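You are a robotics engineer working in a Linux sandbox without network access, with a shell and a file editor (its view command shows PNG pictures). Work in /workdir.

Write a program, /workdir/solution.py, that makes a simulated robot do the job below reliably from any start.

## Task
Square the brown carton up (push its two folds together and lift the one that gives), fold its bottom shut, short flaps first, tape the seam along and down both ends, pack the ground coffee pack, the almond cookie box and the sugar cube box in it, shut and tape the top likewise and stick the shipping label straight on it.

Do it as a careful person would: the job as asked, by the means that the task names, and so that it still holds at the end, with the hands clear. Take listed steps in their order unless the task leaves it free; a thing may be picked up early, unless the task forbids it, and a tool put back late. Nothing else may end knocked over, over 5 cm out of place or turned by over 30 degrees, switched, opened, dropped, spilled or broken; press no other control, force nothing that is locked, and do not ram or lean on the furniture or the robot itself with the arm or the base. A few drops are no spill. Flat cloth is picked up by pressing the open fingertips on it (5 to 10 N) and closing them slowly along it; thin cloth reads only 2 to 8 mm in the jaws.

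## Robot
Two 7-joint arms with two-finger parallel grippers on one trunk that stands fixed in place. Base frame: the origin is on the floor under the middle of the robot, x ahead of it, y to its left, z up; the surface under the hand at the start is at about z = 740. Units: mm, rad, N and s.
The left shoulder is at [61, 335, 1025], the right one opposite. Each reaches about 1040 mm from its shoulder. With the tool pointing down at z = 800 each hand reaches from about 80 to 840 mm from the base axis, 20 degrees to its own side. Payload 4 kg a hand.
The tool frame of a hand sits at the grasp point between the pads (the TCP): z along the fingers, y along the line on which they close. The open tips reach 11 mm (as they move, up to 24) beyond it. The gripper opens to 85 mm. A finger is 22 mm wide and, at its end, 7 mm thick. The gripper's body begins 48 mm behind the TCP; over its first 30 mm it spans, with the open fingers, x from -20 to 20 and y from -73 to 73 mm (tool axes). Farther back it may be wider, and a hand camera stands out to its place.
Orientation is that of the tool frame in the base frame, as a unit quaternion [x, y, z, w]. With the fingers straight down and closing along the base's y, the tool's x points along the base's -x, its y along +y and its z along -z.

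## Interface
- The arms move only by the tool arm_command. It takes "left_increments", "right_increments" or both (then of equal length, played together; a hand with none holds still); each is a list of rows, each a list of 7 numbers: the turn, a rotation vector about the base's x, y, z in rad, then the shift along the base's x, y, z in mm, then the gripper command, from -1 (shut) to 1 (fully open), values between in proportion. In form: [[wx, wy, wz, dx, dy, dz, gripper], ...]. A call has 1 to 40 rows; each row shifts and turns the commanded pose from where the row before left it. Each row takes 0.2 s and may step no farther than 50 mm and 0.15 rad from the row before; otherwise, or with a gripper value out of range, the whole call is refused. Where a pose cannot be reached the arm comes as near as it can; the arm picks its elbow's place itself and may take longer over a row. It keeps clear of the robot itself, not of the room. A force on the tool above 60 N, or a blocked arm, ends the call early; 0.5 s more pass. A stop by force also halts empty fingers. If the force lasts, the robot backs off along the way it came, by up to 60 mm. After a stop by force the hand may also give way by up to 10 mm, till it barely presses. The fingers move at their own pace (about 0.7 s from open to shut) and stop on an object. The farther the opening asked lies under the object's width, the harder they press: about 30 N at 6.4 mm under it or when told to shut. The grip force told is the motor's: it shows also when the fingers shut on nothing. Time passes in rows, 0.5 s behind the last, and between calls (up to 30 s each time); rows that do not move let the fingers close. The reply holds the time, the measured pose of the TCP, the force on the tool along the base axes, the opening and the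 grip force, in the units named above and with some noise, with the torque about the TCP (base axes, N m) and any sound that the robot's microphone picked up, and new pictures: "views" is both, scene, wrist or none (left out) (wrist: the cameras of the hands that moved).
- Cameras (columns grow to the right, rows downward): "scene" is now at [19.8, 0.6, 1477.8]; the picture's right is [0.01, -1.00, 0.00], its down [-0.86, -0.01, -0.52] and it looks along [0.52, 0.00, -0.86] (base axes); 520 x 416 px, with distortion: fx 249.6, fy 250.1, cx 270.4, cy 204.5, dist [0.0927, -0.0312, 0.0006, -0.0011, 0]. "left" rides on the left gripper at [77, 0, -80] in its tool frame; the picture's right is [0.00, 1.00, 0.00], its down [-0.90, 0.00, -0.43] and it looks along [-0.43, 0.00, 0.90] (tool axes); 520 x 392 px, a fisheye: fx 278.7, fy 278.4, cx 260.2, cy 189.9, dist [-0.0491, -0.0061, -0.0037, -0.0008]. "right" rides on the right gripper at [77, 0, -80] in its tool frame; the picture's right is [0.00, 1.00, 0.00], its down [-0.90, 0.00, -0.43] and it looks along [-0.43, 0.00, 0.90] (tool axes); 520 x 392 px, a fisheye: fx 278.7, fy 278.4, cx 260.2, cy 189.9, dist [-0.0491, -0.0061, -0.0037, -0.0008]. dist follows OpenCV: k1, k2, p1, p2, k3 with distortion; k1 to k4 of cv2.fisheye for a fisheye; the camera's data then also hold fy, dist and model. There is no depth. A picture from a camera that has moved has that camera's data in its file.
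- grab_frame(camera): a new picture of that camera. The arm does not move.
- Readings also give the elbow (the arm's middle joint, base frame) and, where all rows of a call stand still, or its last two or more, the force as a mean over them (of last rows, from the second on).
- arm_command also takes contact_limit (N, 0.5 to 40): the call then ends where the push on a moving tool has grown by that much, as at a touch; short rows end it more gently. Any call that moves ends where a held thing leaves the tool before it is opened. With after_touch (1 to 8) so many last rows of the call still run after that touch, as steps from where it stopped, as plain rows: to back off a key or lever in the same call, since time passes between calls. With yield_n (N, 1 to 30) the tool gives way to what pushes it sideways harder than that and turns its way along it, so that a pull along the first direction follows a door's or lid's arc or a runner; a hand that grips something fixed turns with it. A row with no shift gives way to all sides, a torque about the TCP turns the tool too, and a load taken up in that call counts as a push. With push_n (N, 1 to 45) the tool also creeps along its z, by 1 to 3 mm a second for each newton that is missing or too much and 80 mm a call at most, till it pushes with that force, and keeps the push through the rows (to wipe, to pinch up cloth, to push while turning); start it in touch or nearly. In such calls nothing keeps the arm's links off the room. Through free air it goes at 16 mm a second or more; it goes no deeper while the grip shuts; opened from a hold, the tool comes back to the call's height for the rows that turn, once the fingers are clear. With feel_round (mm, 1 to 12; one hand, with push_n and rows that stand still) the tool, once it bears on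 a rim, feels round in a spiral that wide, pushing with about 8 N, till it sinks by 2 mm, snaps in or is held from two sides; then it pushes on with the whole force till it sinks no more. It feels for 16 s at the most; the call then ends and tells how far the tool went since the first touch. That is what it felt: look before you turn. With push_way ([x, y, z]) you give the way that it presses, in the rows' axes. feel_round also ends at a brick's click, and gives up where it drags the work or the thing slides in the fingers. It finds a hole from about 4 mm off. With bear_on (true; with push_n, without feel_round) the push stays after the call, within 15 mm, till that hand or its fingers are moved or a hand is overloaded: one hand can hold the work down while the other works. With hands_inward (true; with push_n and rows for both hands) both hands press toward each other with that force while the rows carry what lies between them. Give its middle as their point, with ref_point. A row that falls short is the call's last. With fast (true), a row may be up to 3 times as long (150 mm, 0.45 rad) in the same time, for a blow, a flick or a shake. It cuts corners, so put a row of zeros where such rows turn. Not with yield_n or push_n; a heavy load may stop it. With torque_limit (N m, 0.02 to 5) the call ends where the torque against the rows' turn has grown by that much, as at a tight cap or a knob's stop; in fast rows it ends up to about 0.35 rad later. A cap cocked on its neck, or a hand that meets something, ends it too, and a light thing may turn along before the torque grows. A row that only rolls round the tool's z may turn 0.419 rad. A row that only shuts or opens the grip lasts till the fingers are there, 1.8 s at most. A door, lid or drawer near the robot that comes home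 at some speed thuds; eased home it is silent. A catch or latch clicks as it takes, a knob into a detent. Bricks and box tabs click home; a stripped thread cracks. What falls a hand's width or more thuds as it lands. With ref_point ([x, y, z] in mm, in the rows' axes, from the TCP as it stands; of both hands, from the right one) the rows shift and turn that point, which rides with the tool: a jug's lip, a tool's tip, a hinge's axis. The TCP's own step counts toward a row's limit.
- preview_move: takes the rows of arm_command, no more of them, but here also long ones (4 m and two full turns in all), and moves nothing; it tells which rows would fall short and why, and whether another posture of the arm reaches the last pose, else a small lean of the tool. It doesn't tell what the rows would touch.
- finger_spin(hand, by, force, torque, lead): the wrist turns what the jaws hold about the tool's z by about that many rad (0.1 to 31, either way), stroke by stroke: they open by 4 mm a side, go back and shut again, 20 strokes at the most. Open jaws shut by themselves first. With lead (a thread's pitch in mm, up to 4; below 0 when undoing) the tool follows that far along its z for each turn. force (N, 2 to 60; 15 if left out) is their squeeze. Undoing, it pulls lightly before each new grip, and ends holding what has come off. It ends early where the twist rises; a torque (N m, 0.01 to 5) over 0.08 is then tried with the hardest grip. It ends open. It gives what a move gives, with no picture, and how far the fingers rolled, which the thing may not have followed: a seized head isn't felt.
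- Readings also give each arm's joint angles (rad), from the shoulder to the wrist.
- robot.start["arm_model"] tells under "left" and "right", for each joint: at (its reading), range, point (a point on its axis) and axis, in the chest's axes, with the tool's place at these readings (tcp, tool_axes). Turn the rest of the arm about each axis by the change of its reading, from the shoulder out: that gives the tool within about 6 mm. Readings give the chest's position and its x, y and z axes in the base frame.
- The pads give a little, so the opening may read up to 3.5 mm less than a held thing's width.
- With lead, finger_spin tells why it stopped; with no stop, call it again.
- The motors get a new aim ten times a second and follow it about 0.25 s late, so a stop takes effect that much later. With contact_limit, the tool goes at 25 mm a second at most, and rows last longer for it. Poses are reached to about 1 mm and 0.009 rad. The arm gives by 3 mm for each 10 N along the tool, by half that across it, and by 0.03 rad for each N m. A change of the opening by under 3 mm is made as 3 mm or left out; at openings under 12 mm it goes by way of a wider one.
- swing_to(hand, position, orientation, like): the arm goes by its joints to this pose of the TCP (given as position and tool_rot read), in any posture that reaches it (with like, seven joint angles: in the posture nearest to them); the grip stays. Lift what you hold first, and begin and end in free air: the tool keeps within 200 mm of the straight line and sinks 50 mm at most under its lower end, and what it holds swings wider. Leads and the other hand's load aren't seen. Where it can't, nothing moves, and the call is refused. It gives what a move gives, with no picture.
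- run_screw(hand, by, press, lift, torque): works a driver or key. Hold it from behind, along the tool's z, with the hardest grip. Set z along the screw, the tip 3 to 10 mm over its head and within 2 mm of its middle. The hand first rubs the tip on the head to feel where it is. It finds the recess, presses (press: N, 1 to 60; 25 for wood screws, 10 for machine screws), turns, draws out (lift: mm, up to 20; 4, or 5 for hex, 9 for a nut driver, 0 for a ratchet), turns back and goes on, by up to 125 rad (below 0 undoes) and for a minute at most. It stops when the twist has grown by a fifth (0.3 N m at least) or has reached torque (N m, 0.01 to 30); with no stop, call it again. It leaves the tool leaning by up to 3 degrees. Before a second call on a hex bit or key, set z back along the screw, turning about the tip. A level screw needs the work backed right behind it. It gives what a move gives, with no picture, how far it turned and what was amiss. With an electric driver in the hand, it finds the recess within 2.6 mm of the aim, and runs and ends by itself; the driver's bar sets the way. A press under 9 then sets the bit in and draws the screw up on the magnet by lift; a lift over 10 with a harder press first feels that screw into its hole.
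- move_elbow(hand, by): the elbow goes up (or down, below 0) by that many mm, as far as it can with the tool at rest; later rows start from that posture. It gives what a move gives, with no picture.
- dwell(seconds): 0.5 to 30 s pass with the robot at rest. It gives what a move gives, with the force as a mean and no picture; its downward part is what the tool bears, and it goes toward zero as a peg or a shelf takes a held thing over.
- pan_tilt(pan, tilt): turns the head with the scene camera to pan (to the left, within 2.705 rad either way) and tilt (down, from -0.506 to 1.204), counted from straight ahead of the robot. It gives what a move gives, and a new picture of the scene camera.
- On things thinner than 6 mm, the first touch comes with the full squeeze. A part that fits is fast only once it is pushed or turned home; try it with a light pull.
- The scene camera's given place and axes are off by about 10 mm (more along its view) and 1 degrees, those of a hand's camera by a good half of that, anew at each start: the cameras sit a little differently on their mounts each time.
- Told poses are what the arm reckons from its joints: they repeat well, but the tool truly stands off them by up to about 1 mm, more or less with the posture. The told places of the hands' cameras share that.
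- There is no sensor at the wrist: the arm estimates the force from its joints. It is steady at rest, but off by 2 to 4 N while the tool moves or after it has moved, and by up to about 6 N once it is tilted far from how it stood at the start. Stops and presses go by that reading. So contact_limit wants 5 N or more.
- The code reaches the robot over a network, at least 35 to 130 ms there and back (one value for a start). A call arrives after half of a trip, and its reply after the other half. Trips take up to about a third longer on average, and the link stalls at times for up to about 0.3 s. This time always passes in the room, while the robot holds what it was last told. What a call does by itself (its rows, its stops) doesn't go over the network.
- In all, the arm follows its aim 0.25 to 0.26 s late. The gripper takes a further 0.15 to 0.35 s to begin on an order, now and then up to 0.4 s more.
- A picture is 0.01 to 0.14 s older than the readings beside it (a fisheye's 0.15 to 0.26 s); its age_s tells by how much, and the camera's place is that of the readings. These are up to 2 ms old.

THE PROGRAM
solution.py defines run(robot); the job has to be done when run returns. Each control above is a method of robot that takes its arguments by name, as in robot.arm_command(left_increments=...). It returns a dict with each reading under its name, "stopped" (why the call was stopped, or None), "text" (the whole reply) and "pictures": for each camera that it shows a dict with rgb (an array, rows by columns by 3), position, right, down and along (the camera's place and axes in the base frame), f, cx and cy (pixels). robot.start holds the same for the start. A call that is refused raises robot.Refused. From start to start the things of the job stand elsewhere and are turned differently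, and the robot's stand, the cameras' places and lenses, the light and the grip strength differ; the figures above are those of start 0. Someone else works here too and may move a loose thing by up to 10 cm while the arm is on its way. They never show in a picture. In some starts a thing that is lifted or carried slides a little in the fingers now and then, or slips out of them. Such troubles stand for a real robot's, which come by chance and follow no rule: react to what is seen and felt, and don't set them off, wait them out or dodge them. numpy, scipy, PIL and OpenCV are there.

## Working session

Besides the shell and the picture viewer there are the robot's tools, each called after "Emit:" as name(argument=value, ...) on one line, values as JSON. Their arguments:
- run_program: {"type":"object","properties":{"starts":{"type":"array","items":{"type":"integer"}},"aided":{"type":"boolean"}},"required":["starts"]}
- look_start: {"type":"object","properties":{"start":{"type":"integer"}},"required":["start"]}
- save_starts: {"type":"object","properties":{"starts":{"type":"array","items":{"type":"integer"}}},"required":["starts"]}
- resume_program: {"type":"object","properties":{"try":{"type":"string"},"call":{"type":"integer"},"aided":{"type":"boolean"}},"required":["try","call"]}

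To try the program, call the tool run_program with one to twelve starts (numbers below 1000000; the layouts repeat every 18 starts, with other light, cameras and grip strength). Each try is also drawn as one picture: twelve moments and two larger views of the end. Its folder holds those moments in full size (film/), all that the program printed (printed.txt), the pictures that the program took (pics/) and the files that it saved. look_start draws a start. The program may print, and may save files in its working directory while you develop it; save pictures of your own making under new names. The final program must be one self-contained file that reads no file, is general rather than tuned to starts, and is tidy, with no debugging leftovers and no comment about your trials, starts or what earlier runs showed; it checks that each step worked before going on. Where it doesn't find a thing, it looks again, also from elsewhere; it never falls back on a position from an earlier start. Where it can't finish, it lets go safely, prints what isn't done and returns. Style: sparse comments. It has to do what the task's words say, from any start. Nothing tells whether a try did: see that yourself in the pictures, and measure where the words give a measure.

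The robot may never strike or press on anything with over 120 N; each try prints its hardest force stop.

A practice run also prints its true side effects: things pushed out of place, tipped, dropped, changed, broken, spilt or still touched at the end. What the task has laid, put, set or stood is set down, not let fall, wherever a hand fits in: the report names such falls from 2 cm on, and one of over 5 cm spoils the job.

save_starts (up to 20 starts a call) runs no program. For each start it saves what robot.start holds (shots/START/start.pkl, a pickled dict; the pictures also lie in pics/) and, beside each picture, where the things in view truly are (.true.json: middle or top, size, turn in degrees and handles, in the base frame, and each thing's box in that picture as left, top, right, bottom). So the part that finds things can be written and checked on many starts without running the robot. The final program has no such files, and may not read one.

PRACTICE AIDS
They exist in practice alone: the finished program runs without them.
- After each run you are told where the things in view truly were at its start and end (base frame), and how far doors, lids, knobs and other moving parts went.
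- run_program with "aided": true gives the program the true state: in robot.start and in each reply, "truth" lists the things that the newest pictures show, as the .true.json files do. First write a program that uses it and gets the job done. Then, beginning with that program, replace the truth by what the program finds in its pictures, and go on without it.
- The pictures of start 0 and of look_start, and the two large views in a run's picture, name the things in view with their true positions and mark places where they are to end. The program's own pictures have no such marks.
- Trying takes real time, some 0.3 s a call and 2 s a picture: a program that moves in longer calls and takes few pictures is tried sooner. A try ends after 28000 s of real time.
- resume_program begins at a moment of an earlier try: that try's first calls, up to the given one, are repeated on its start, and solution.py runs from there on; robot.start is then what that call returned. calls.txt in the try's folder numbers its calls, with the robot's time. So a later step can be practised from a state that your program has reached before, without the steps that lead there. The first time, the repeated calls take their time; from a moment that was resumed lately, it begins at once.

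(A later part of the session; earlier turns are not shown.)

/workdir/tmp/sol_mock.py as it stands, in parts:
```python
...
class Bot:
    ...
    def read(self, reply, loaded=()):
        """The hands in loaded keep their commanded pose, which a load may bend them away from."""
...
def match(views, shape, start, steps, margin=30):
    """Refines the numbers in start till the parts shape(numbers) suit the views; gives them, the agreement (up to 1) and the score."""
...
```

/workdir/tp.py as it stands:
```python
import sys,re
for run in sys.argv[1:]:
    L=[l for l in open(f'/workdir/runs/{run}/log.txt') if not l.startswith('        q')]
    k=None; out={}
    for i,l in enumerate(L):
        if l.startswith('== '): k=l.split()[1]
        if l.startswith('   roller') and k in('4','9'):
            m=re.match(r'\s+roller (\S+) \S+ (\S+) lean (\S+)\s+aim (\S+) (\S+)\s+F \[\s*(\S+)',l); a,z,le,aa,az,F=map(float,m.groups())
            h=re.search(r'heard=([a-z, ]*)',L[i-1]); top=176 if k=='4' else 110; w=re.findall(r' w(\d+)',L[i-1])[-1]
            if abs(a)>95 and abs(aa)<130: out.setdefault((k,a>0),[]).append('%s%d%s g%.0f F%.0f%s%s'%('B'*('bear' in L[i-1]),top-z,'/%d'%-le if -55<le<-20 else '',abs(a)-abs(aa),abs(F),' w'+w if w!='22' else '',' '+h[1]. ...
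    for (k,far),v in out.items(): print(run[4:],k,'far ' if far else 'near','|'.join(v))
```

```bash
cd /workdir; cat src/60_plan.py; ls runs | tail -14; python3 tp.py $(ls runs | grep ^044) 2>&1 | cut -c1-220 | head -60
```

```text
def first_easy(arms, ranked, paths, enough=0.2, tries=14):
    """The first of the ranked (cost, place) whose paths the arms manage well, else the best of them."""
    top, choice = -9.0, None
    for cost, place in ranked[:tries]:
        ease = 9.0
        for h, path in paths(place):
            ease = min(ease, arms[h].best(path)[0])
            if ease <= top:
                break
        dbg("   try %.0f %.0f %.0f cost %.0f ease %.2f" % (*place.c[:2], place.yaw, cost, ease))
        if ease > top:
            top, choice = ease, place
        if ease > enough:
            break
    if choice is None:
        raise Trouble("there is no room to work in")
    return choice


def spaced(ranked):
    """The ranked places without those that lie close to a better one."""
    out = []
    for cost, place in sorted(ranked, key=lambda r: r[0]):
        if all(norm(place.c - p.c) + 4 * abs(place.yaw - p.yaw) > 28 for _, p in out):
            out.append((cost, place))
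        if len(out) == 60:
            break
    return out


def squaring_place(arms, places):
    """Where the flat carton has to lie so that both hands fit at its folds."""
    flat = places["flat carton"]
    room, depth = Room({k: v for k, v in places.items() if k != "flat carton"}), ground(places)
    zero = Place(0, 0, 0)
    poses = [lifter_pose(zero, 0, 207), blocker_pose(zero, 17, 7), *opening_paths(zero)["right"][6:20:3]]
    hands = zero.local(np.vstack([hand_points(p) for p in poses]))
    hands = hands[hands[:, 2] < 90]
    rim, walls = np.vstack([outline(-100, 241, -121, 121, 5), filled(-60, 200, -80, 80, 5, 45)]), block(-60, 200, -45, 45, 0, 0)
    centre = flat.at(70, 0)
    options = [flat] + [Place(centre[0] + dx, centre[1] + dy, yaw).moved(-70, 0)
                        for dx in range(-240, 181, 20) for dy in range(-90, 91, 10) for yaw in range(-120, -59, 6)]
    ranked = []
    for group in (options[i:i + 200] for i in range(0, len(options), 200)):
        fingers, edges = (room.gap(np.array([o.put(points) for o in group])) for points in (hands, rim))
        inside = depth(np.array([o.put(walls) for o in group])).min(-1)
        for o, f, e, d in zip(group, fingers, edges, inside):
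            x, y, _ = o.at(70, 0)
            cost = 4 * max(0, 14 - f) + 20 * max(0, 4 - f) + 3 * max(0, -d) + 0.05 * abs(wrap(o.yaw + 88))**1.7 + 0.3 * max(0, 380 - x)
            cost += 0.8 * max(0, norm((o.at(140 - SHOVE, 0) - (61, 335, TABLE))) - 700)
            if o is not flat:
                cost += 15 + 5 * max(0, 10 - e) + 0.08 * norm(o.at(70, 0) - centre) + 0.1 * abs(wrap(o.yaw - flat.yaw))
            ranked.append((cost, o))
    least = min(4, room.gap(flat.put(rim))) - 6
    ranked = spaced((cost + 6 * max(0, least - room.gap(np.vstack([slide_place(flat, o, k).put(rim) for k in np.linspace(0, 1, 9)]))), o)
                    for cost, o in sorted(ranked, key=lambda r: r[0])[:250])

    def paths(o):
        tube = o.moved(170 - SHOVE, 0, 90)
        yield "left", opening_paths(o)["left"][::8]
        yield "right", opening_paths(o)["right"][2::8] + [bending_pose(o, 100, 30), bending_pose(o, 129)]
        for h in HANDS:
            yield h, [clamp_pose(h, tube, z, 90, gap, *STAND_HOLD) for z, gap in ((200, 45), (104, 45), (104, -6), (210, -6))]
    return first_easy(arms, ranked, paths)


def slide_place(flat, goal, k):
    return flat.moved(70, 0).toward(goal.moved(70, 0), k).moved(-70, 0)


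def working_place(arms, places, depth, rim, droops):
    """Where the carton has to stand: clear of the things, its seam in the direction that suits the arm with the gun, and so far
    away that the gun's handle passes the shoulder."""
    room, zero = Room(places), Place(0, 0, 0)
    poses = [clamp_pose(h, zero, z, roll, gap, *hold) for h in HANDS for gap in (0, 30)
             for z, roll, hold in ((121, 180, STAND_HOLD), (121, 180, FLIP_HOLD), (55, 0, FLIP_HOLD))]
    hands = zero.local(np.vstack([hand_points(p) for p in poses]))
    hands = hands[hands[:, 2] < 110]
    gun = np.vstack([drum(112, 0, 32, rim - 60, rim - 30, 8), drum(150, 0, 32, rim - 60, rim - 30, 8), drum(200, 0, 30, rim + 20, rim + 90, 8)])
    body = filled(-104, 104, -74, 74, 5)
    ranked = []
    for x, y in itertools.product(range(420, 611, 10), range(-330, -89, 10)):
        yaw = math.degrees(math.atan2(y + 345, x - 60)) - (x - 480) * 0.065 + np.interp(np.mean(droops), (0, 17, 35), (-5, 0, 4))
        o = Place(x, y, yaw)
        near = min(room.gap(o.put(hands)), room.gap(o.put(gun)))
        cost = 2 * max(0, 45 - room.gap(o.put(body))) + 3 * max(0, 15 - near) + 20 * max(0, 3 - min(near, room.gap(o.put(body)) - 8))
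        cost += 0.3 * max(0, 110 - room.gap(o.put(body))) * (rim == RIM_UP)
        cost += 4 * max(0, 85 - depth(o.c)) + 0.15 * math.hypot(x - 485, y + 205) + 0.5 * max(0, math.hypot(x - 61, y - 335) - 715)
        handle = norm((o.at(-343, 0) - SHOULDER["right"])[:2])
        cost += 3 * max(0, 100 - handle) + 30 * max(0, 88 - handle)
        ranked.append((cost, o))

    def paths(o):
        for droop in droops:
            yield "right", Gun(GUN_GRIP - X * droop * 0.4, droop).course(o, rim + 4, FAR_LEAN)
        yield "left", [*long_flaps(o, rim)["left"].approach(SPLAY if rim == RIM_UP else 30), span_pose(o, rim)]
    return first_easy(arms, spaced(ranked), paths, 0.15)


def labelling_place(arms, places, box):
    """Where the carton has to stand so that the left hand can hold the label level over it."""
    room = Room(places)
    ranked = [(0, box)]
    for dx, dy, yaw in itertools.product((0, 25, 50, 75), (0, -25, -50, -75), (5, 15, 25)):
        o = Place(box.c[0] + dx, box.c[1] + dy, yaw)
        hands = np.vstack([hand_points(clamp_pose(h, o, 55, 0, gap, *FLIP_HOLD)) for h in HANDS for gap in (0, 30)])
        if room.gap(hands) > 8 and room.gap(o.put(filled(-104, 104, -74, 74, 5))) > 20:
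            ranked.append((math.hypot(o.c[0] - 480, o.c[1] + 210) + abs(yaw - 15), o))
    return first_easy(arms, spaced(ranked), lambda o: [("left", label_path(places["label"], o))], 0.12)


def grasping(arms, room, place, size, then=()):
    """The hand, and the thing's place turned to suit it, for taking one of the goods and lifting it; None if it lies badly."""
    if room.gap(place.put(np.vstack([footprint(size, z) for z in (72, 110, 150, 175)]))) < 8:
        return None
    options = []
    for h, turned in itertools.product(HANDS, (place, place.moved(0, 0, 180))):
        path = [grasp_pose(turned, size, z) for z in (200, 130, 65, 0)]
        away = [norm(wrist(h, pose)) for pose in (path[0], *then)]
        if away[0] < 728 and room.gap(np.vstack([hand_points(p) for p in path])) > 6:
            options.append((5 * max(max(away), 690) + abs(roll_of(h, path[0][1]) + 50 * SIDE[h]) + 100 * (h == "right"), h, turned, path))
    return next(((h, turned) for _, h, turned, path in sorted(options, key=lambda o: o[0]) if arms[h].best(path)[0] > 0.08), None)


def dragging(arms, room, depth, place, size):
    """The hand, its axes and the shift with which one of the goods can be dragged to where it can be taken, or None."""
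    body = footprint(size)
    least = min(8, room.gap(place.put(body)) - 1)
    for length, heading in itertools.product((30, 55, 80, 110, 150), (180, 150, 210, 120, 240, 90, 270, 60, 300, 30, 330, 0)):
        d = vec(cosd(heading), sind(heading), 0) * length
        goal = Place(*(place.c + d)[:2], place.yaw)
        if depth(goal.c) < min(depth(place.c), 10) or min(room.gap(place.put(body) + d * k) for k in (0.25, 0.5, 0.75, 1)) < least:
            continue
        if not grasping(arms, room, goal, size) or not grasping(arms, room, Place(*(goal.c - unit(d) * 12)[:2], place.yaw), size):
            continue
        options = []
        for h, roll, lean in itertools.product(HANDS, (0, -45, 45, -90, 90), (0 * X, X, -X, Y, -Y)):
            R = within_reach(h, place.at(0, 0, 130), tool(-Z + lean * 0.45, rolled(h, roll)[:, 0]))
            path = [drag_pose(R, p, size, z) for p, z in ((place, 150), (place, 70), (place, 0), (goal, 0), (goal, 70), (goal, 150))]
            gap = min(room.gap(np.vstack([hand_points(p) for p in path])), 20)
            if gap > 5:
                options.append((norm(place.c - SHOULDER[h]) / 10 + 15 * norm(lean) + abs(roll) / 10 - 2 * gap, h, R, path))
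        for _, h, R, path in sorted(options, key=lambda o: o[0])[:6]:
            if arms[h].best(path)[0] > 0.08:
                return h, R, d
    return None


def spare_place(arms, h, room, depth, size):
    """A free place on the table where that hand can set one of the goods down, well away from the carton."""
    ranked = []
    for x, y, yaw in itertools.product(range(340, 661, 20), range(-40, 301, 20), (0, 35 * -SIDE[h], 70 * -SIDE[h])):
        o = Place(x, y, yaw)
        if depth(o.c) > -110 and depth(o.c - Y * 150) > 0:
            ranked.append((3 * max(0, 45 - room.gap(o.put(footprint(size)))) + max(0, -depth(o.c)) + 0.4 * max(0, 100 - y) + 0.1 * abs(x - 480), o))
    for _, o in spaced(ranked):
        path = [grasp_pose(o, size, z) for z in (200, 130, 65, 0)]
        if room.gap(np.vstack([hand_points(p) for p in path])) > 10 and arms[h].best(path)[0] > 0.08 and grasping(arms, room, o, size):
            return o
    raise Trouble("there is no room to set the goods aside")
043_start206
043_start207
044_start216
044_start218
044_start220
044_start221
044_start223
044_start224
044_start226
044_start227
044_start228
044_start229
044_start230
044_start231
start216 4 far  B45 g4 F6|B46 g6 F6 R|1 g4 F5 R+R
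start216 4 near -6 g0 F2|4 g1 F2|B10 g2 F2|B11 g4 F4 R|45 g3 F4 R|44/46 g3 F3|45/41 g3 F5 S
start216 9 far  B46 g1 F2|B46 g1 F2|B45 g2 F2|B46 g4 F4|B46 g6 F5|B45 g7 F5 R|2 g4 F4 R+R
start216 9 near -4 g1 F1|5 g2 F1|B9 g3 F2|B9 g4 F3|45 g4 F4 R+R|45/46 g4 F2|45/41 g5 F3 S
start218 4 far  B46 g-0 F1|B46 g0 F1|B46 g3 F2|B45 g4 F2|B45 g5 F2 R|2 g4 F1 R
start218 4 near -5 g-0 F2|4 g-0 F1|B10 g2 F4|B11 g3 F6 R|46 g4 F8 R|45/46 g3 F7|45/41 g4 F7 S
start218 9 far  B46 g-1 F2|B46 g0 F1|B45 g3 F3|B46 g4 F2|B46 g4 F3 R|B46 g5 F3|2 g2 F0 R+R
start218 9 near 4 g-2 F2|B10 g1 F7 R|B11 g3 F8|46 g3 F8 R|46/46 g3 F7|46/41 g4 F8 S
start220 4 far  B45 g1 F0|B45 g4 F2|B45 g5 F4|B45 g6 F4 R|2 g5 F2 R
start220 4 near 7 g-1 F0|B10 g2 F4|B11/54 g4 F8 R|46/54 g5 F8 R|46/46 g5 F6|45/40 g6 F7 S
start220 9 far  B45 g1 F2|B45 g0 F1|B45 g2 F1|B45 g4 F0|B45 g5 F1|B45 g6 F2|B45 g6 F2 R|2 g3 F0 R
start220 9 near 9 g-0 F2|B9/54 g1 F5|B11/54 g3 F8 R|46/54 g3 F7 R|45/45 g3 F8|45/40 g5 F8 S
Traceback (most recent call last):
  File "/workdir/tp.py", line 9, in <module>
    h=re.search(r'heard=([a-z, ]*)',L[i-1]); top=176 if k=='4' else 110; w=re.findall(r' w(\d+)',L[i-1])[-1]
                                                                           ~~~~~~~~~~~~~~~~~~~~~~~~~~~~~^^^^
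IndexError: list index out of range
```

```bash
cd /workdir; grep -n "^==" runs/044_start221/log.txt; awk '/^== 9/{f=1} f' runs/044_start221/log.txt | cut -c1-230 | head -120
```

```text
1:== 0 finding the things  call 0 t=0 
41:== 1 squaring the carton  call 20 t=37 
101:== 2 standing it bottom up  call 58 t=134 box 556 -145 7.2
151:== 3 folding the bottom  call 80 t=184 box 529 -201 13.5
208:== 4 taping the bottom  call 111 t=244 box 521 -199 12.1
340:== 5 turning the carton over  call 168 t=354 box 520 -195 11.7
397:== 6 opening the top  call 192 t=411 box 531 -202 11.0
411:== 7 packing  call 199 t=427 box 525 -198 10.6
509:== 8 folding the top  call 254 t=519 box 524 -199 10.4
553:== 9 taping the top  call 278 t=566 box 524 -200 11.1
== 9 taping the top  call 278 t=566 box 524 -200 11.1
#279 fetch_gun:1732 t=569 |l 472,-210,853 F-3,4,17 w88 |r 559,-522,880 F-1,-1,2 w55
        q 0.65,1.32,-1.36,0.67,1.25,1.64,1.64 e390,93,1135 g6 | -0.95,1.09,-1.33,1.40,1.05,1.44,-0.44 e268,-636,1226 g0
   found tape gun 603 -508 -4.4 q 0.91 ERR 0.0 -0.0 -0.4
#281 fetch_gun:1735 t=570 |l 472,-210,853 F-3,4,17 w88 |r 559,-522,820 F-1,1,1 w55
        q 0.65,1.32,-1.36,0.67,1.25,1.64,1.64 e390,93,1135 g6 | -0.94,1.17,-1.26,1.46,1.12,1.34,-0.48 e279,-646,1196 g0
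#282 fetch_gun:1736 t=573 |l 472,-210,853 F-3,4,17 w88 |r 559,-522,770 F-1,1,1 w55
        q 0.65,1.32,-1.36,0.67,1.25,1.64,1.64 e390,93,1135 g6 | -0.93,1.24,-1.22,1.49,1.19,1.26,-0.52 e288,-653,1169 g0
#283 fetch_gun:1736 t=576 |l 472,-210,853 F-3,4,17 w88 |r 559,-522,770 F-1,1,1 w22
        q 0.65,1.32,-1.36,0.67,1.25,1.64,1.64 e390,93,1135 g6 | -0.93,1.23,-1.22,1.49,1.19,1.26,-0.51 e287,-653,1169 g34
#284 fetch_gun:1737 t=578 |l 472,-210,853 F-3,4,17 w88 |r 558,-522,1040 F-1,-1,-3 w22
        q 0.65,1.32,-1.36,0.67,1.25,1.64,1.65 e390,93,1135 g6 | -0.89,0.90,-1.41,1.09,0.91,1.75,-0.28 e259,-590,1290 g34
   gun droop 5.7 q 0.89 [-45.5 -17.4   1.4] TRUE 5.9 [-44.6 -17.   -0. ]
#286 tape_far_end:1800 t=583 |l 472,-210,853 F-3,4,17 w88 |r 628,-282,1102 F0,1,-2 w22
        q 0.65,1.32,-1.35,0.67,1.25,1.64,1.65 e390,93,1135 g7 | -0.72,1.38,-1.43,0.79,-0.15,1.67,-1.16 e363,-609,1112 g34
#287 tape_far_end:1801 t=585 |l 472,-210,853 F-3,4,17 w88 |r 647,-176,994 F0,1,-3 w22
        q 0.65,1.32,-1.35,0.67,1.25,1.64,1.65 e390,93,1135 g6 | -0.59,1.49,-1.32,0.92,-0.14,1.43,-1.23 e402,-573,1064 g34
   roller 131.2 0.5 64.5 lean -11.9  aim 132.0 64.0  F [ 0.5  1.3 -3.4]
   gun droop 35.1 q 0.94 [-54.9 -17.2  -4.7] TRUE 34.4 [-53.3 -17.8  -5.5]
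#289 bear:1779 t=588 |l 472,-210,853 F-2,3,17 w88 |r 631,-174,1003 F0,-1,-3 w22
        q 0.65,1.32,-1.35,0.67,1.25,1.64,1.65 e390,93,1135 g6 | -0.63,1.12,-1.20,1.18,0.02,1.18,-1.41 e358,-560,1214 g34
   roller 118.1 0.4 64.3 lean -12.1  aim 118.0 64.0  F [-0.  -0.5 -3.3]
#290 bear:1779 t=589 |l 472,-210,853 F-3,3,17 w88 |r 628,-175,1003 F-0,1,-3 w22
        q 0.65,1.32,-1.35,0.67,1.25,1.64,1.65 e390,93,1135 g6 | -0.64,1.11,-1.20,1.19,0.02,1.18,-1.41 e355,-562,1215 g34
   roller 115.5 0.2 64.7 lean -12.2  aim 115.0 64.0  F [ 0.1  0.7 -3.5]
#291 bear:1779 t=590 |l 472,-210,853 F-3,3,17 w88 |r 625,-175,1003 F2,1,-3 w22
        q 0.65,1.32,-1.35,0.67,1.25,1.64,1.65 e390,93,1135 g6 | -0.65,1.11,-1.20,1.21,0.02,1.16,-1.40 e352,-565,1216 g34
   roller 115.3 0.5 65.0 lean -12.9  aim 112.0 64.0  F [ 2.4  0.5 -2.9]
#292 bear:1779 t=591 |l 472,-210,853 F-3,3,17 w88 |r 624,-175,1002 F3,2,-3 w22
        q 0.65,1.32,-1.35,0.67,1.25,1.64,1.65 e390,93,1135 g6 | -0.66,1.11,-1.20,1.22,0.02,1.15,-1.40 e351,-566,1216 g34
   roller 114.6 0.7 63.9 lean -13.1  aim 110.5 64.0  F [ 3.4  1.  -2.5]
#293 bear:1779 t=593 |l 472,-210,853 F-3,3,17 w88 |r 623,-175,1003 F5,2,-3 w22 heard=rip
        q 0.65,1.32,-1.35,0.67,1.25,1.64,1.65 e390,93,1135 g6 | -0.66,1.11,-1.20,1.22,0.02,1.15,-1.39 e350,-566,1218 g34
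   roller 114.2 0.1 64.6 lean -13.2  aim 109.0 64.0  F [ 4.7  0.6 -2.7]
#294 tail:1791 t=595 |l 472,-210,853 F-2,3,17 w88 |r 620,-176,1046 F2,1,-0 w22 heard=rip
        q 0.65,1.32,-1.35,0.67,1.25,1.64,1.65 e390,93,1135 g6 | -0.65,1.04,-1.21,1.17,-0.02,1.23,-1.44 e342,-555,1241 g33
   roller 109.3 -0.8 107.3 lean -12.5  aim 107.5 106.4  F [ 1.7  0.4 -0.2]
#295 tape_far_end:1806 t=598 |l 472,-210,852 F-2,3,16 w88 |r 594,-181,1054 F2,0,5 w22 heard=rip
        q 0.65,1.32,-1.35,0.66,1.25,1.64,1.65 e390,92,1135 g6 | -0.72,1.01,-1.25,1.26,-0.02,1.20,-1.45 e320,-570,1252 g34
   roller 80.2 -0.5 115.7 lean -12.3  aim 80.0 113.0  F [1.7 0.1 5.2]
#296 tape_far_end:1807 t=599 |l 472,-210,852 F-2,3,16 w88 |r 591,-181,1054 F2,0,5 w22
        q 0.65,1.32,-1.35,0.66,1.25,1.64,1.65 e390,92,1135 g6 | -0.72,1.01,-1.25,1.28,-0.02,1.19,-1.45 e318,-571,1253 g34
   roller 77.9 0.1 115.7 lean -12.3  aim 78.0 113.0  F [ 1.6 -0.3  5.4]
#297 tape:1824 t=600 |l 472,-210,852 F-2,3,16 w88 |r 590,-182,1054 F2,0,6 w22 heard=rip
        q 0.65,1.32,-1.35,0.66,1.25,1.64,1.65 e390,92,1135 g6 | -0.73,1.01,-1.26,1.28,-0.02,1.19,-1.45 e317,-573,1253 g33
   roller 77.6 -0.6 115.5 lean -12.6  aim 76.0 111.2  F [ 1.6 -0.3  6.2]
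#298 tape:1827 t=602 |l 465,-184,882 F1,-1,1 w85 |r 590,-183,1054 F1,-0,0 w22 STOP row 3 (left hand): the held thing left the tool; the commanded pose is now the measured one
        q 0.47,1.23,-1.36,0.95,1.14,1.50,1.39 e415,159,1173 g0 | -0.73,1.01,-1.25,1.28,-0.03,1.19,-1.45 e317,-573,1254 g33
#299 tape:1827 t=605 |l 512,-134,880 F1,-1,0 w85 |r 591,-181,1054 F-0,0,8 w22
        q -0.07,1.15,-1.26,1.66,1.25,0.52,-0.14 e439,368,1203 g0 | -0.73,1.01,-1.25,1.28,-0.03,1.19,-1.45 e318,-572,1254 g34
#300 tape:1828 t=606 |l 512,-134,859 F-0,4,21 w86 |r 590,-181,1054 F-0,1,8 w22
        q -0.07,1.17,-1.22,1.68,1.32,0.47,-0.18 e444,366,1194 g2 | -0.73,1.01,-1.25,1.28,-0.03,1.19,-1.45 e318,-572,1254 g34
   T side c=508,-131,792 yaw=11.0 tilt=90 bt=90 bw=92 ft=90 lt=90 lw=88 rt=90 rw=88
   gun droop 35.5 q 0.90 [-54.6 -18.   -5.1] TRUE 35.1 [-54.  -18.   -5.2]
#303 tape:1831 t=617 |l 512,-134,859 F0,4,21 w86 |r 288,-241,987 F-1,-0,3 w22 heard=rip, rip, rip, rip, rip, rip
        q -0.07,1.17,-1.22,1.68,1.32,0.46,-0.18 e444,365,1194 g1 | -1.80,1.35,-1.62,2.53,0.20,0.52,-0.75 e-43,-726,1125 g33
#304 tape:1831 t=618 |l 512,-134,859 F-0,4,21 w86 |r 288,-241,987 F-1,-0,3 w22
        q -0.07,1.17,-1.22,1.68,1.32,0.46,-0.18 e444,365,1194 g2 | -1.80,1.35,-1.62,2.53,0.21,0.52,-0.75 e-43,-726,1125 g34
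   roller -94.6 0.6 113.2 lean -57.0  aim -96.0 111.2  F [-1.1  0.1  3.2]
#305 tape_near_end:1811 t=619 |l 512,-134,859 F0,4,21 w86 |r 277,-246,986 F-3,-0,4 w22
        q -0.07,1.17,-1.22,1.68,1.32,0.46,-0.18 e444,365,1194 g1 | -1.85,1.31,-1.59,2.53,0.11,0.55,-0.63 e-62,-716,1141 g34
   SHORT right hand : row 5 (row 5: joint 4 at its end (1 is at the shoulder); short by 4.0 mm and 0.0 rad)
   roller -106.6 -1.3 112.4 lean -56.7  aim -118.0 104.0  F [-2.6  0.1  3.9]
#306 bear:1779 t=620 |l 512,-134,859 F0,4,20 w86 |r 274,-247,984 F-4,-1,11 w22
        q -0.07,1.17,-1.22,1.68,1.32,0.46,-0.18 e444,365,1194 g2 | -1.85,1.32,-1.58,2.54,0.13,0.56,-0.61 e-65,-717,1134 g34
   SHORT right hand : row 3 (row 3: joint 4 at its end (1 is at the shoulder); short by 5.0 mm and 0.0 rad)
   roller -106.7 -1.5 112.2 lean -57.8  aim -114.0 98.0  F [-4.5 -0.4 11.3]
#307 bear:1779 t=622 |l 512,-134,859 F0,4,21 w86 |r 276,-246,978 F-1,0,11 w24
        q -0.07,1.17,-1.22,1.68,1.32,0.46,-0.18 e444,365,1194 g2 | -1.84,1.36,-1.59,2.53,0.21,0.56,-0.69 e-60,-722,1119 g34
   SHORT right hand : row 3 (row 3: joint 4 at its end (1 is at the shoulder); short by 5.0 mm and 0.017 rad)
   roller -105.3 -1.6 105.9 lean -57.5  aim -111.0 98.0  F [-1.1  0.4 11. ]
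#308 bear:1779 t=623 |l 512,-134,859 F0,4,21 w86 |r 277,-245,976 F-2,0,12 w25
        q -0.07,1.17,-1.22,1.68,1.32,0.46,-0.18 e444,365,1194 g2 | -1.83,1.35,-1.58,2.54,0.21,0.54,-0.69 e-56,-723,1123 g34
   SHORT right hand : row 2 (row 2: joint 4 at its end (1 is at the shoulder); short by 4.0 mm and 0.017 rad)
   roller -105.7 -0.5 102.1 lean -56.8  aim -108.0 98.0  F [-2.2  0.7 12.5]
#309 tail:1791 t=624 |l 512,-134,859 F0,4,20 w86 |r 279,-246,963 F-2,1,13 w28
        q -0.07,1.17,-1.22,1.68,1.32,0.46,-0.18 e444,365,1194 g2 | -1.81,1.42,-1.58,2.54,0.36,0.55,-0.82 e-51,-731,1092 g32
   SHORT right hand : row 4 (row 4: joint 4 at its end (1 is at the shoulder); short by 5.0 mm and 0.0 rad)
FAILED a pose is out of reach | run:2041 <lambda>:2031 tape:1833 tape_near_end:1812 tail:1791 lay:1771 roll:1764 go:508 play:503
   T failed c=508,-131,792 yaw=11.0 tilt=90 bt=90 bw=92 ft=90 lt=90 lw=88 rt=90 rw=88
   T failed c=508,-131,792 yaw=11.0 tilt=90 bt=90 bw=92 ft=90 lt=90 lw=88 rt=90 rw=88
   T failed c=508,-131,792 yaw=11.0 tilt=90 bt=90 bw=92 ft=90 lt=90 lw=88 rt=90 rw=88
#313 let_go:2022 t=626 |l 512,-133,1090 F2,-2,-0 w85 |r 279,-246,963 F-1,1,12 w28
        q -0.09,0.96,-1.59,1.36,0.93,0.98,0.07 e398,371,1272 g0 | -1.81,1.42,-1.58,2.54,0.36,0.55,-0.83 e-50,-730,1093 g33
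#314 let_go:2022 t=627 |l 512,-133,1090 F2,-2,-0 w85 |r 279,-247,1086 F-0,-0,-3 w22 heard=snap
        q -0.09,0.96,-1.59,1.36,0.93,0.98,0.07 e399,372,1271 g0 | -1.87,1.21,-2.03,2.36,0.02,0.77,-1.04 e-68,-701,1177 g34
#315 return_gun:1755 t=631 |l 512,-133,1090 F2,-2,-1 w85 |r 558,-523,1014 F-1,-0,-2 w22
        q -0.09,0.96,-1.59,1.36,0.93,0.98,0.07 e398,372,1272 g0 | -0.91,0.94,-1.44,1.18,0.96,1.70,-0.39 e259,-601,1279 g33
#316 return_gun:1756 t=632 |l 512,-133,1090 F2,-1,-1 w85 |r 558,-522,907 F-2,0,-2 w22
        q -0.09,0.96,-1.59,1.36,0.93,0.98,0.07 e398,372,1272 g0 | -0.95,1.08,-1.39,1.37,1.06,1.51,-0.43 e266,-635,1229 g34
#317 return_gun:1757 t=636 |l 512,-133,1090 F2,-1,-0 w85 |r 558,-522,771 F-2,0,7 w22
        q -0.09,0.96,-1.59,1.36,0.93,0.98,0.07 e398,372,1272 g0 | -0.94,1.25,-1.25,1.50,1.22,1.29,-0.53 e286,-658,1161 g34
#318 return_gun:1758 t=639 |l 512,-133,1090 F2,-1,-0 w85 |r 559,-522,771 F0,1,2 w56
        q -0.09,0.96,-1.59,1.36,0.93,0.98,0.07 e398,372,1272 g0 | -0.94,1.25,-1.25,1.49,1.21,1.29,-0.52 e287,-657,1161 g0
#319 return_gun:1759 t=640 |l 512,-133,1090 F2,-1,-1 w85 |r 558,-522,879 F-2,-0,1 w56
        q -0.09,0.96,-1.59,1.36,0.93,0.98,0.07 e398,372,1272 g0 | -0.95,1.11,-1.36,1.41,1.07,1.46,-0.45 e268,-640,1218 g0
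   found tape gun 604 -508 -4.5 q 0.90 ERR 0.1 0.4 -0.5
#321 let_go:2025 t=646 |l 450,380,1061 F-0,-2,-2 w85 |r 450,-500,1060 F-1,0,2 w85
        q -1.00,0.61,-1.50,1.55,0.61,1.55,-0.50 e178,535,1373 g0 | -1.19,0.79,-1.64,1.45,0.80,1.70,-0.34 e158,-609,1325 g0
   T end c=509,-131,792 yaw=11.0 tilt=90 bt=90 bw=92 ft=90 lt=90 lw=88 rt=90
```

```bash
cd /workdir; for r in $(ls runs | grep -E "^04[2-4]"); do echo -n "$r: "; grep -E "gun droop" runs/$r/log.txt | awk '{printf "%s ", $3}'; echo -n " | q4max "; awk '/^== 4|^== 9/{f=1} /^== 5|^== 10/{f=0} f && /^        q/{split($6,a,","); if (a[4]>m) m=a[4]} END{print m}' runs/$r/log.txt; done; grep "try" runs/044_start221/log.txt
```

```text
042_start55:  | q4max 
042_start59:  | q4max 
042_start6: 35.4 35.7 35.0 37.3 36.9 36.9  | q4max 2.53
042_start9: 35.6  | q4max 1.59
043_start199: 36.5 36.3 36.0 36.3 36.0 35.9  | q4max 2.53
043_start200: 0.5 0.3 -0.3 0.5 -0.0 -0.2  | q4max 2.53
043_start201: 2.0 1.7 0.9 1.5 1.3 1.1  | q4max 2.53
043_start202: 36.0 35.9 36.3 37.3 37.1 37.1  | q4max 2.53
043_start203:  | q4max 
043_start205: 1.8 1.5 0.8 1.2 0.9 0.7  | q4max 2.53
043_start206: 2.0 2.1 1.9 1.8 7.1 7.2  | q4max 2.53
043_start207: 36.9 37.0 36.0 36.3 36.1 36.1  | q4max 2.53
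044_start216: 34.3 34.4 33.2 36.1 35.9 36.0  | q4max 2.53
044_start218: 4.8 5.6 5.0 5.2 5.6 6.0  | q4max 2.53
044_start220: 20.3 20.4 20.3 1.7 1.3 1.2  | q4max 2.53
044_start221: 4.3 8.6 8.3 5.7 35.1 35.5  | q4max 2.54
044_start223: 6.1 28.2 29.9 29.4  | q4max 2.26
044_start224: 1.1 0.5 0.4 0.6 0.2 -0.0  | q4max 2.53
044_start226: 35.4 35.4 35.0 35.6 35.4 35.2  | q4max 2.53
044_start227: 5.0 5.1 4.7 6.3 33.9 33.9  | q4max 2.54
044_start228: 35.7 35.5 35.3 36.2 35.7 35.8  | q4max 2.53
044_start229: 0.3 4.7 4.3 0.5 -0.4 -0.9  | q4max 2.53
044_start230: -0.1 3.9 3.6 2.7 2.1 2.3  | q4max 2.53
044_start231: 3.1 4.9 4.5 2.1 1.9 1.8  | q4max 2.53
   try 530 -200 14 cost 7 ease 0.21
   try 568 -146 -78 cost 21 ease 0.50
   try 561 -147 -84 cost 19 ease 0.50
   try 562 -147 -83 cost 3 ease 0.50
   try 530 -200 14 cost 7 ease 0.31
   try 530 -200 11 cost 7 ease 0.50
```

```bash
cd /workdir; awk '/^== 4/{f=1} f' runs/044_start223/log.txt | grep -v "^        q" | cut -c1-200 | head -70
```

```text
== 4 taping the bottom  call 107 t=222 box 492 -215 15.9
#108 fetch_gun:1732 t=225 |l 449,-226,922 F-1,0,20 w88 |r 376,-560,881 F2,0,1 w55
   found tape gun 419 -548 -5.5 q 0.85 ERR 1.3 0.0 0.5
#110 fetch_gun:1735 t=227 |l 449,-226,922 F-1,0,19 w88 |r 375,-562,819 F0,-1,2 w55
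#111 fetch_gun:1736 t=229 |l 449,-226,922 F-1,0,20 w88 |r 375,-561,769 F0,3,0 w55
#112 fetch_gun:1736 t=232 |l 449,-226,922 F-1,0,20 w88 |r 375,-561,770 F1,3,1 w22
#113 fetch_gun:1737 t=234 |l 449,-226,928 F1,1,7 w87 |r 375,-562,884 F2,1,2 w0 STOP row 4 (right hand): the held thing left the tool; the commanded pose is now the measured one
#114 fetch_gun:1737 t=236 |l 449,-227,928 F1,1,8 w87 |r 375,-561,1040 F0,1,1 w0
   gun droop 6.1 q 0.04 [-81.  -10.4 -34.8] 
#117 fetch_gun:1744 t=239 |l 449,-227,928 F1,1,7 w87 |r 374,-561,1040 F0,2,1 w56
#118 fetch_gun:1732 t=241 |l 449,-227,928 F0,0,7 w87 |r 375,-560,880 F2,2,-1 w56
   found tape gun 418 -548 -5.5 q 0.84 ERR 0.9 -0.3 0.5
#120 fetch_gun:1735 t=242 |l 449,-227,928 F-0,1,8 w87 |r 373,-561,819 F1,1,2 w56
#121 fetch_gun:1736 t=245 |l 449,-227,928 F-0,0,7 w87 |r 374,-562,769 F2,0,3 w56
#122 fetch_gun:1736 t=247 |l 449,-227,928 F-0,0,7 w87 |r 373,-562,770 F2,-0,3 w22
#123 fetch_gun:1737 t=250 |l 449,-227,928 F-0,0,8 w87 |r 372,-562,1039 F1,1,-3 w22
   gun droop 28.2 q 0.92 [-51.9 -17.3   7.9] TRUE 28.0 [-51.4 -17.1   6.9]
#125 tape_far_end:1800 t=254 |l 449,-227,928 F-0,0,7 w87 |r 602,-296,1175 F3,1,-5 w22
#126 tape_far_end:1801 t=256 |l 449,-227,928 F-0,0,7 w87 |r 613,-189,1065 F1,1,-4 w22
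   roller 132.9 -1.5 129.4 lean -12.3  aim 132.0 130.0  F [ 1.4  0.8 -4.3]
   gun droop 29.9 q 0.91 [-54.4 -17.3   7.7] TRUE 30.4 [-53.1 -17.4   7.5]
#128 bear:1779 t=259 |l 449,-227,928 F-0,0,7 w87 |r 601,-193,1068 F4,2,-6 w22
   roller 122.2 -1.8 129.8 lean -13.0  aim 118.0 130.0  F [ 4.9  0.8 -6. ]
#129 bear:1779 t=260 |l 449,-227,928 F-0,0,7 w87 |r 599,-193,1067 F5,2,-5 w22
   roller 121.4 -1.5 129.6 lean -13.1  aim 116.5 130.0  F [ 5.7  0.2 -5.5]
#130 bear:1779 t=261 |l 449,-227,928 F-1,0,7 w87 |r 598,-193,1068 F6,2,-6 w22
   roller 120.8 -2.1 130.2 lean -13.3  aim 115.0 130.0  F [ 6.1 -0.1 -6. ]
#131 bear:1779 t=262 |l 449,-227,928 F-1,0,7 w87 |r 597,-194,1068 F6,2,-6 w22 heard=rip
   roller 119.8 -2.2 130.1 lean -13.4  aim 113.5 130.0  F [ 6.1  0.4 -6.2]
#132 tail:1791 t=265 |l 449,-227,928 F-1,1,8 w87 |r 595,-194,1112 F3,2,-4 w22 heard=rip
   roller 116.8 -2.1 174.5 lean -13.1  aim 112.0 172.9  F [ 3.5  1.1 -4.3]
#133 tape_far_end:1806 t=268 |l 445,-229,929 F-4,1,9 w88 |r 572,-201,1121 F10,4,-6 w23
   roller 92.7 -1.9 183.6 lean -14.7  aim 80.0 182.0  F [10.9  0.7 -5.9]
#134 tape_far_end:1807 t=269 |l 445,-229,929 F-5,1,9 w88 |r 570,-201,1121 F10,4,-6 w23
   roller 90.2 -1.5 184.0 lean -14.7  aim 78.0 182.0  F [11.   0.9 -5.5]
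#135 tape:1824 t=270 |l 445,-229,929 F-4,1,9 w87 |r 569,-201,1119 F10,4,-5 w23
   roller 89.6 -1.0 182.0 lean -14.9  aim 76.0 179.5  F [10.5  1.4 -4.8]
#136 tape:1827 t=271 |l 442,-209,955 F-0,-0,1 w85 |r 565,-202,1117 F2,-0,-5 w22 STOP row 3 (left hand): the held thing left the tool; the commanded pose is now the measured one
#137 tape:1827 t=274 |l 479,-148,946 F2,4,2 w85 |r 565,-202,1117 F2,1,-5 w22
#138 tape:1828 t=275 |l 480,-152,928 F2,2,24 w86 |r 564,-202,1118 F2,1,-5 w22
   T side c=447,-145,861 yaw=-166.0 tilt=90 bb=52 bw=90 fb=90 ft=0 lb=90 lt=0 lw=90 rb=90 rw=90
   gun droop 29.4 q 0.94 [-55.3 -17.6   7.7] TRUE 30.1 [-54.3 -17.7   6.6]
#141 tape:1831 t=284 |l 480,-152,928 F2,2,24 w86 |r 268,-286,1057 F1,2,-1 w22 heard=snap
#142 tape:1831 t=286 |l 480,-152,928 F2,2,24 w86 |r 269,-286,1057 F1,2,-1 w22
   roller -94.1 2.1 182.5 lean -56.8  aim -96.0 179.5  F [ 1.4  1.8 -0.8]
FAILED no tape comes off the roll | run:2041 <lambda>:2029 tape:1832
   T failed c=447,-146,861 yaw=-166.0 tilt=90 bb=37 bw=90 fb=90 ft=0 lb=90 lt=0 lw=90 rb=90 rw=90
   T failed c=447,-146,861 yaw=-166.0 tilt=90 bb=37 bw=90 fb=90 ft=0 lb=90 lt=0 lw=90 rb=90 rw=90
   T failed c=447,-146,861 yaw=-166.0 tilt=90 bb=37 bt=3 bw=90 fb=90 ft=0 lb=90 lw=90 rb=90 rw=90
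#146 let_go:2022 t=287 |l 479,-148,1090 F0,2,2 w85 |r 269,-286,1057 F1,3,0 w22
#147 let_go:2022 t=288 |l 479,-148,1090 F1,2,2 w85 |r 269,-286,1090 F2,1,-5 w22
#148 return_gun:1755 t=291 |l 479,-148,1090 F1,2,2 w85 |r 371,-562,1027 F-2,0,2 w22
#149 return_gun:1756 t=292 |l 479,-148,1090 F0,2,0 w85 |r 383,-556,941 F2,-2,6 w22 STOP row 3 (right hand): the force on the tool passed its limit at 64 N (the readings are from after the stop); the c
   T end c=435,-566,858 yaw=-57.0 tilt=89 bb=41 bw=90 fb=83 ft=-22 lb=89 lt=-0 lw=90 rb=89 rw=90
```

```bash
cd /workdir; cat > tmp/q4.py <<'E'
import re,sys,glob
for r in sorted(glob.glob('runs/04[34]_*')):
    L=open(r+'/log.txt').read().split('\n')
    st=None; out={}
    for i,l in enumerate(L):
        m=re.match(r'== (\d+).*box (.*)',l)
        if m: st=m[1]; out[st]=dict(box=m[2],q=[],d=None,short=0,q4min=9)
        if st in('4','9'):
            o=out[st]
            if 'gun droop' in l: o['d']=l.split()[2]
            if re.match(r'#\d+ (tape_near_end|bear|tail|tape_far_end)',l):
                q=float(L[i+1].split('|')[1].split()[0].split(',')[3]); o['q'].append(q)
                if 'SHORT' in L[i+2]: o['short']+=1
    print(r[5:],' ; '.join('%s box %s droop %s q4 %.2f..%.2f short %d'%(k,o['box'],o['d'],min(o['q']),max(o['q']),o['short']) for k,o in out.items() if o['q']))
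E
python3 tmp/q4.py
```

```text
043_start199 4 box 468 -213 16.4 droop 36.0 q4 1.02..2.47 short 0 ; 9 box 467 -249 17.7 droop 35.9 q4 1.10..2.35 short 0
043_start200 4 box 432 -163 28.7 droop -0.3 q4 0.78..2.09 short 0 ; 9 box 419 -147 31.0 droop -0.2 q4 0.89..2.09 short 0
043_start201 4 box 482 -208 14.8 droop 0.9 q4 0.79..2.17 short 0 ; 9 box 479 -210 10.6 droop 1.1 q4 1.00..2.25 short 0
043_start202 4 box 467 -217 18.3 droop 36.3 q4 0.98..2.42 short 0 ; 9 box 454 -197 27.3 droop 37.1 q4 1.06..2.30 short 0
043_start203 
043_start205 4 box 470 -209 16.9 droop 0.8 q4 0.81..2.15 short 0 ; 9 box 433 -254 15.1 droop 0.7 q4 1.00..2.13 short 0
043_start206 4 box 461 -209 17.4 droop 1.9 q4 0.84..2.17 short 0 ; 9 box 447 -273 11.5 droop 7.2 q4 0.98..2.18 short 0
043_start207 4 box 526 -186 15.4 droop 36.0 q4 0.83..2.49 short 0 ; 9 box 536 -184 19.7 droop 36.1 q4 0.87..2.42 short 0
044_start216 4 box 472 -211 15.3 droop 33.2 q4 1.04..2.43 short 0 ; 9 box 488 -186 20.5 droop 36.0 q4 1.04..2.43 short 0
044_start218 4 box 445 -138 30.4 droop 5.0 q4 0.70..2.09 short 0 ; 9 box 434 -122 32.5 droop 6.0 q4 0.81..2.11 short 0
044_start220 4 box 481 -212 14.6 droop 20.3 q4 0.88..2.29 short 0 ; 9 box 480 -188 20.8 droop 1.2 q4 0.74..2.07 short 0
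044_start221 4 box 521 -199 12.1 droop 8.3 q4 0.66..2.20 short 0 ; 9 box 524 -200 11.1 droop 35.5 q4 0.79..2.54 short 5
044_start223 4 box 492 -215 15.9 droop 29.4 q4 0.82..1.16 short 0
044_start224 4 box 486 -209 15.2 droop 0.4 q4 0.75..2.13 short 0 ; 9 box 480 -192 11.7 droop -0.0 q4 0.99..2.23 short 0
044_start226 4 box 484 -210 15.7 droop 35.0 q4 0.97..2.43 short 0 ; 9 box 467 -159 30.5 droop 35.2 q4 0.95..2.29 short 0
044_start227 4 box 477 -220 15.5 droop 4.7 q4 0.79..2.15 short 0 ; 9 box 492 -242 13.2 droop 33.9 q4 0.82..2.42 short 0
044_start228 4 box 489 -207 15.2 droop 35.3 q4 0.98..2.45 short 0 ; 9 box 484 -219 22.2 droop 35.8 q4 0.98..2.30 short 0
044_start229 4 box 477 -213 15.7 droop 4.3 q4 0.77..2.17 short 0 ; 9 box 482 -202 17.1 droop -0.9 q4 0.81..2.09 short 0
044_start230 4 box 487 -222 14.8 droop 3.6 q4 0.70..2.13 short 0 ; 9 box 492 -212 12.2 droop 2.3 q4 0.89..2.19 short 0
044_start231 4 box 490 -211 14.4 droop 4.5 q4 0.77..2.17 short 0 ; 9 box 481 -206 10.2 droop 1.8 q4 1.01..2.25 short 0
```

```bash
cd /workdir; awk '/^== 4/{f=1} f' runs/042_start9/log.txt | grep -v "^        q" | cut -c1-220 | head -24; grep -n -B3 -A3 "slipped\|left the tool" runs/032_start8/log.txt | grep -v "  q " | cut -c1-200 | tail -12; grep "^==" runs/032_start8/log.txt; ls runs/042_start9 runs/042_start9/film
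```

```text
== 4 taping the bottom  call 96 t=212 box 529 -161 15.1
#97 fetch_gun:1723 t=215 |l 480,-170,922 F0,1,20 w88 |r 582,-436,880 F0,-0,-0 w55
   found tape gun 625 -420 1.8 q 0.92 ERR 1.4 0.6 -0.2
#99 fetch_gun:1726 t=217 |l 480,-170,922 F0,1,20 w88 |r 583,-438,820 F1,-0,0 w55
#100 fetch_gun:1727 t=219 |l 480,-170,922 F-0,1,20 w88 |r 583,-439,770 F0,-1,0 w55
#101 fetch_gun:1727 t=222 |l 480,-170,922 F0,1,20 w88 |r 583,-438,770 F0,-1,0 w22
#102 fetch_gun:1728 t=225 |l 480,-170,922 F-0,1,20 w88 |r 583,-439,1040 F0,-1,-3 w22
   gun droop 35.6 q 0.88 [-54.1 -16.4  -6.2] TRUE 35.9 [-52.6 -17.4  -5.9]
   posture right -1.00 -> -1.00 None
#104 tape_far_end:1778 t=228 |l 480,-170,927 F-1,2,8 w88 |r 602,-360,1092 F-0,0,1 w0 heard=thud STOP row 5 (right hand): the held thing left the tool; the commanded pose is now the measured one
FAILED the held thing slipped out | run:2004 <lambda>:1992 tape:1806 tape_far_end:1778 travel:568 play:492
   T failed c=513,-89,861 yaw=-164.0 tilt=90 bb=82 bt=1 bw=93 fb=81 ft=1 lb=89 lw=87 rb=90 rt=0 rw=87
   T failed c=513,-89,861 yaw=-164.0 tilt=90 bb=82 bt=1 bw=93 fb=81 ft=1 lb=89 lw=87 rb=90 rt=0 rw=87
   T failed c=513,-89,861 yaw=-164.0 tilt=90 bb=82 bt=1 bw=93 fb=81 ft=1 lb=89 lw=87 rb=90 rt=0 rw=87
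#108 let_go:1985 t=229 |l 465,-151,1024 F-0,0,0 w85 |r 602,-360,1092 F0,0,2 w0 STOP row 3 (left hand): the held thing left the tool; the commanded pose is now the measured one
#109 let_go:1985 t=230 |l 455,-140,1090 F-0,0,0 w85 |r 602,-360,1092 F-0,1,2 w0
#110 let_go:1985 t=231 |l 455,-140,1090 F-0,-0,1 w85 |r 602,-360,1092 F-0,1,2 w0
#111 return_gun:1746 t=233 |l 455,-140,1090 F-0,-0,1 w85 |r 583,-438,1016 F1,1,0 w0
#112 return_gun:1747 t=235 |l 455,-140,1090 F-1,-1,1 w85 |r 582,-438,908 F0,-1,0 w0
#113 return_gun:1748 t=238 |l 455,-140,1090 F-1,-1,-0 w85 |r 582,-438,767 F2,-1,0 w0
#114 return_gun:1749 t=241 |l 455,-140,1090 F-1,-1,-0 w85 |r 582,-438,768 F2,-1,0 w55
#115 return_gun:1750 t=242 |l 455,-140,1090 F-0,-1,0 w85 |r 582,-438,878 F-0,1,-0 w55
   found tape gun 763 -420 -98.9 q 0.00 ERR 150.9 -186.8 71.1
#117 peer:1455 t=248 |l 449,380,1060 F-0,-1,-0 w85 |r 582,-438,878 F0,0,-0 w55
--
263-#152 carry:1128 t=280 |l 437,-162,826 F-7,23,4 w62 |r 486,-342,830 F4,-26,0 w62
265-   T set c=443,-183,792 yaw=15.0 tilt=89 bb=90 bt=1 bw=93 fb=90 ft=2 lb=90 lt=0 lw=87 rb=90 rt=0 rw=87
266:#154 carry:1130 t=282 |l 431,-150,828 F1,-1,-1 w59 |r 488,-350,828 F-4,-1,-2 w59 STOP row 3 (right hand): the held thing left the tool; the commanded pose is now the measured one
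268-#155 carry:1130 t=282 |l 432,-151,828 F1,0,-1 w59 |r 489,-350,828 F-2,-0,-0 w59
--
350-#205 pick:1331 t=374 |l 451,380,1060 F-0,0,-0 w85 |r 508,9,768 F-0,0,-1 w55
352:#206 pick:1332 t=375 |l 450,380,1060 F-0,0,-0 w85 |r 508,9,903 F0,-1,-0 w47 STOP row 5 (right hand): the held thing left the tool; the commanded pose is now the measured one
354:FAILED the held thing slipped out | run:1419 pack:1350 pick:1332 go:441 play:430
355-   T failed c=446,-206,792 yaw=16.0 tilt=90 bb=90 fb=90 ft=-40 lb=90 lt=0 rb=90 rt=0 rw=87
356-   T failed c=446,-206,792 yaw=16.0 tilt=90 bb=90 fb=90 ft=-40 lt=0 lw=87 rb=90 rt=0 rw=87
357-   T failed c=446,-206,792 yaw=16.0 tilt=90 bb=90 fb=90 ft=-40 lt=0 lw=87 rb=90 rt=0 rw=87
== 0 finding the things  call 0 t=0 
== 1 squaring the carton  call 23 t=34 
== 2 standing it bottom up  call 51 t=88 box 543 -200 6.0
== 3 folding the bottom  call 71 t=124 box 470 -210 19.0
== 4 taping the bottom  call 101 t=183 box 476 -213 20.0
== 5 turning the carton over  call 142 t=254 box 476 -213 20.0
== 6 opening the top  call 156 t=285 box 460 -250 16.0
== 7 packing  call 167 t=315 box 466 -275 16.0
runs/042_start9:
calls.txt
film
film.png
log.txt
pics
printed.txt
seen.jsonl
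solution.py
stage0.txt
stage1.txt
stage2.txt
stage3.txt
stage4.txt

runs/042_start9/film:
00_0s.png
01_21s.png
02_49s.png
03_86s.png
04_106s.png
05_132s.png
06_160s.png
07_183s.png
08_212s.png
09_257s.png
10_262s.png
11_305s.png
```

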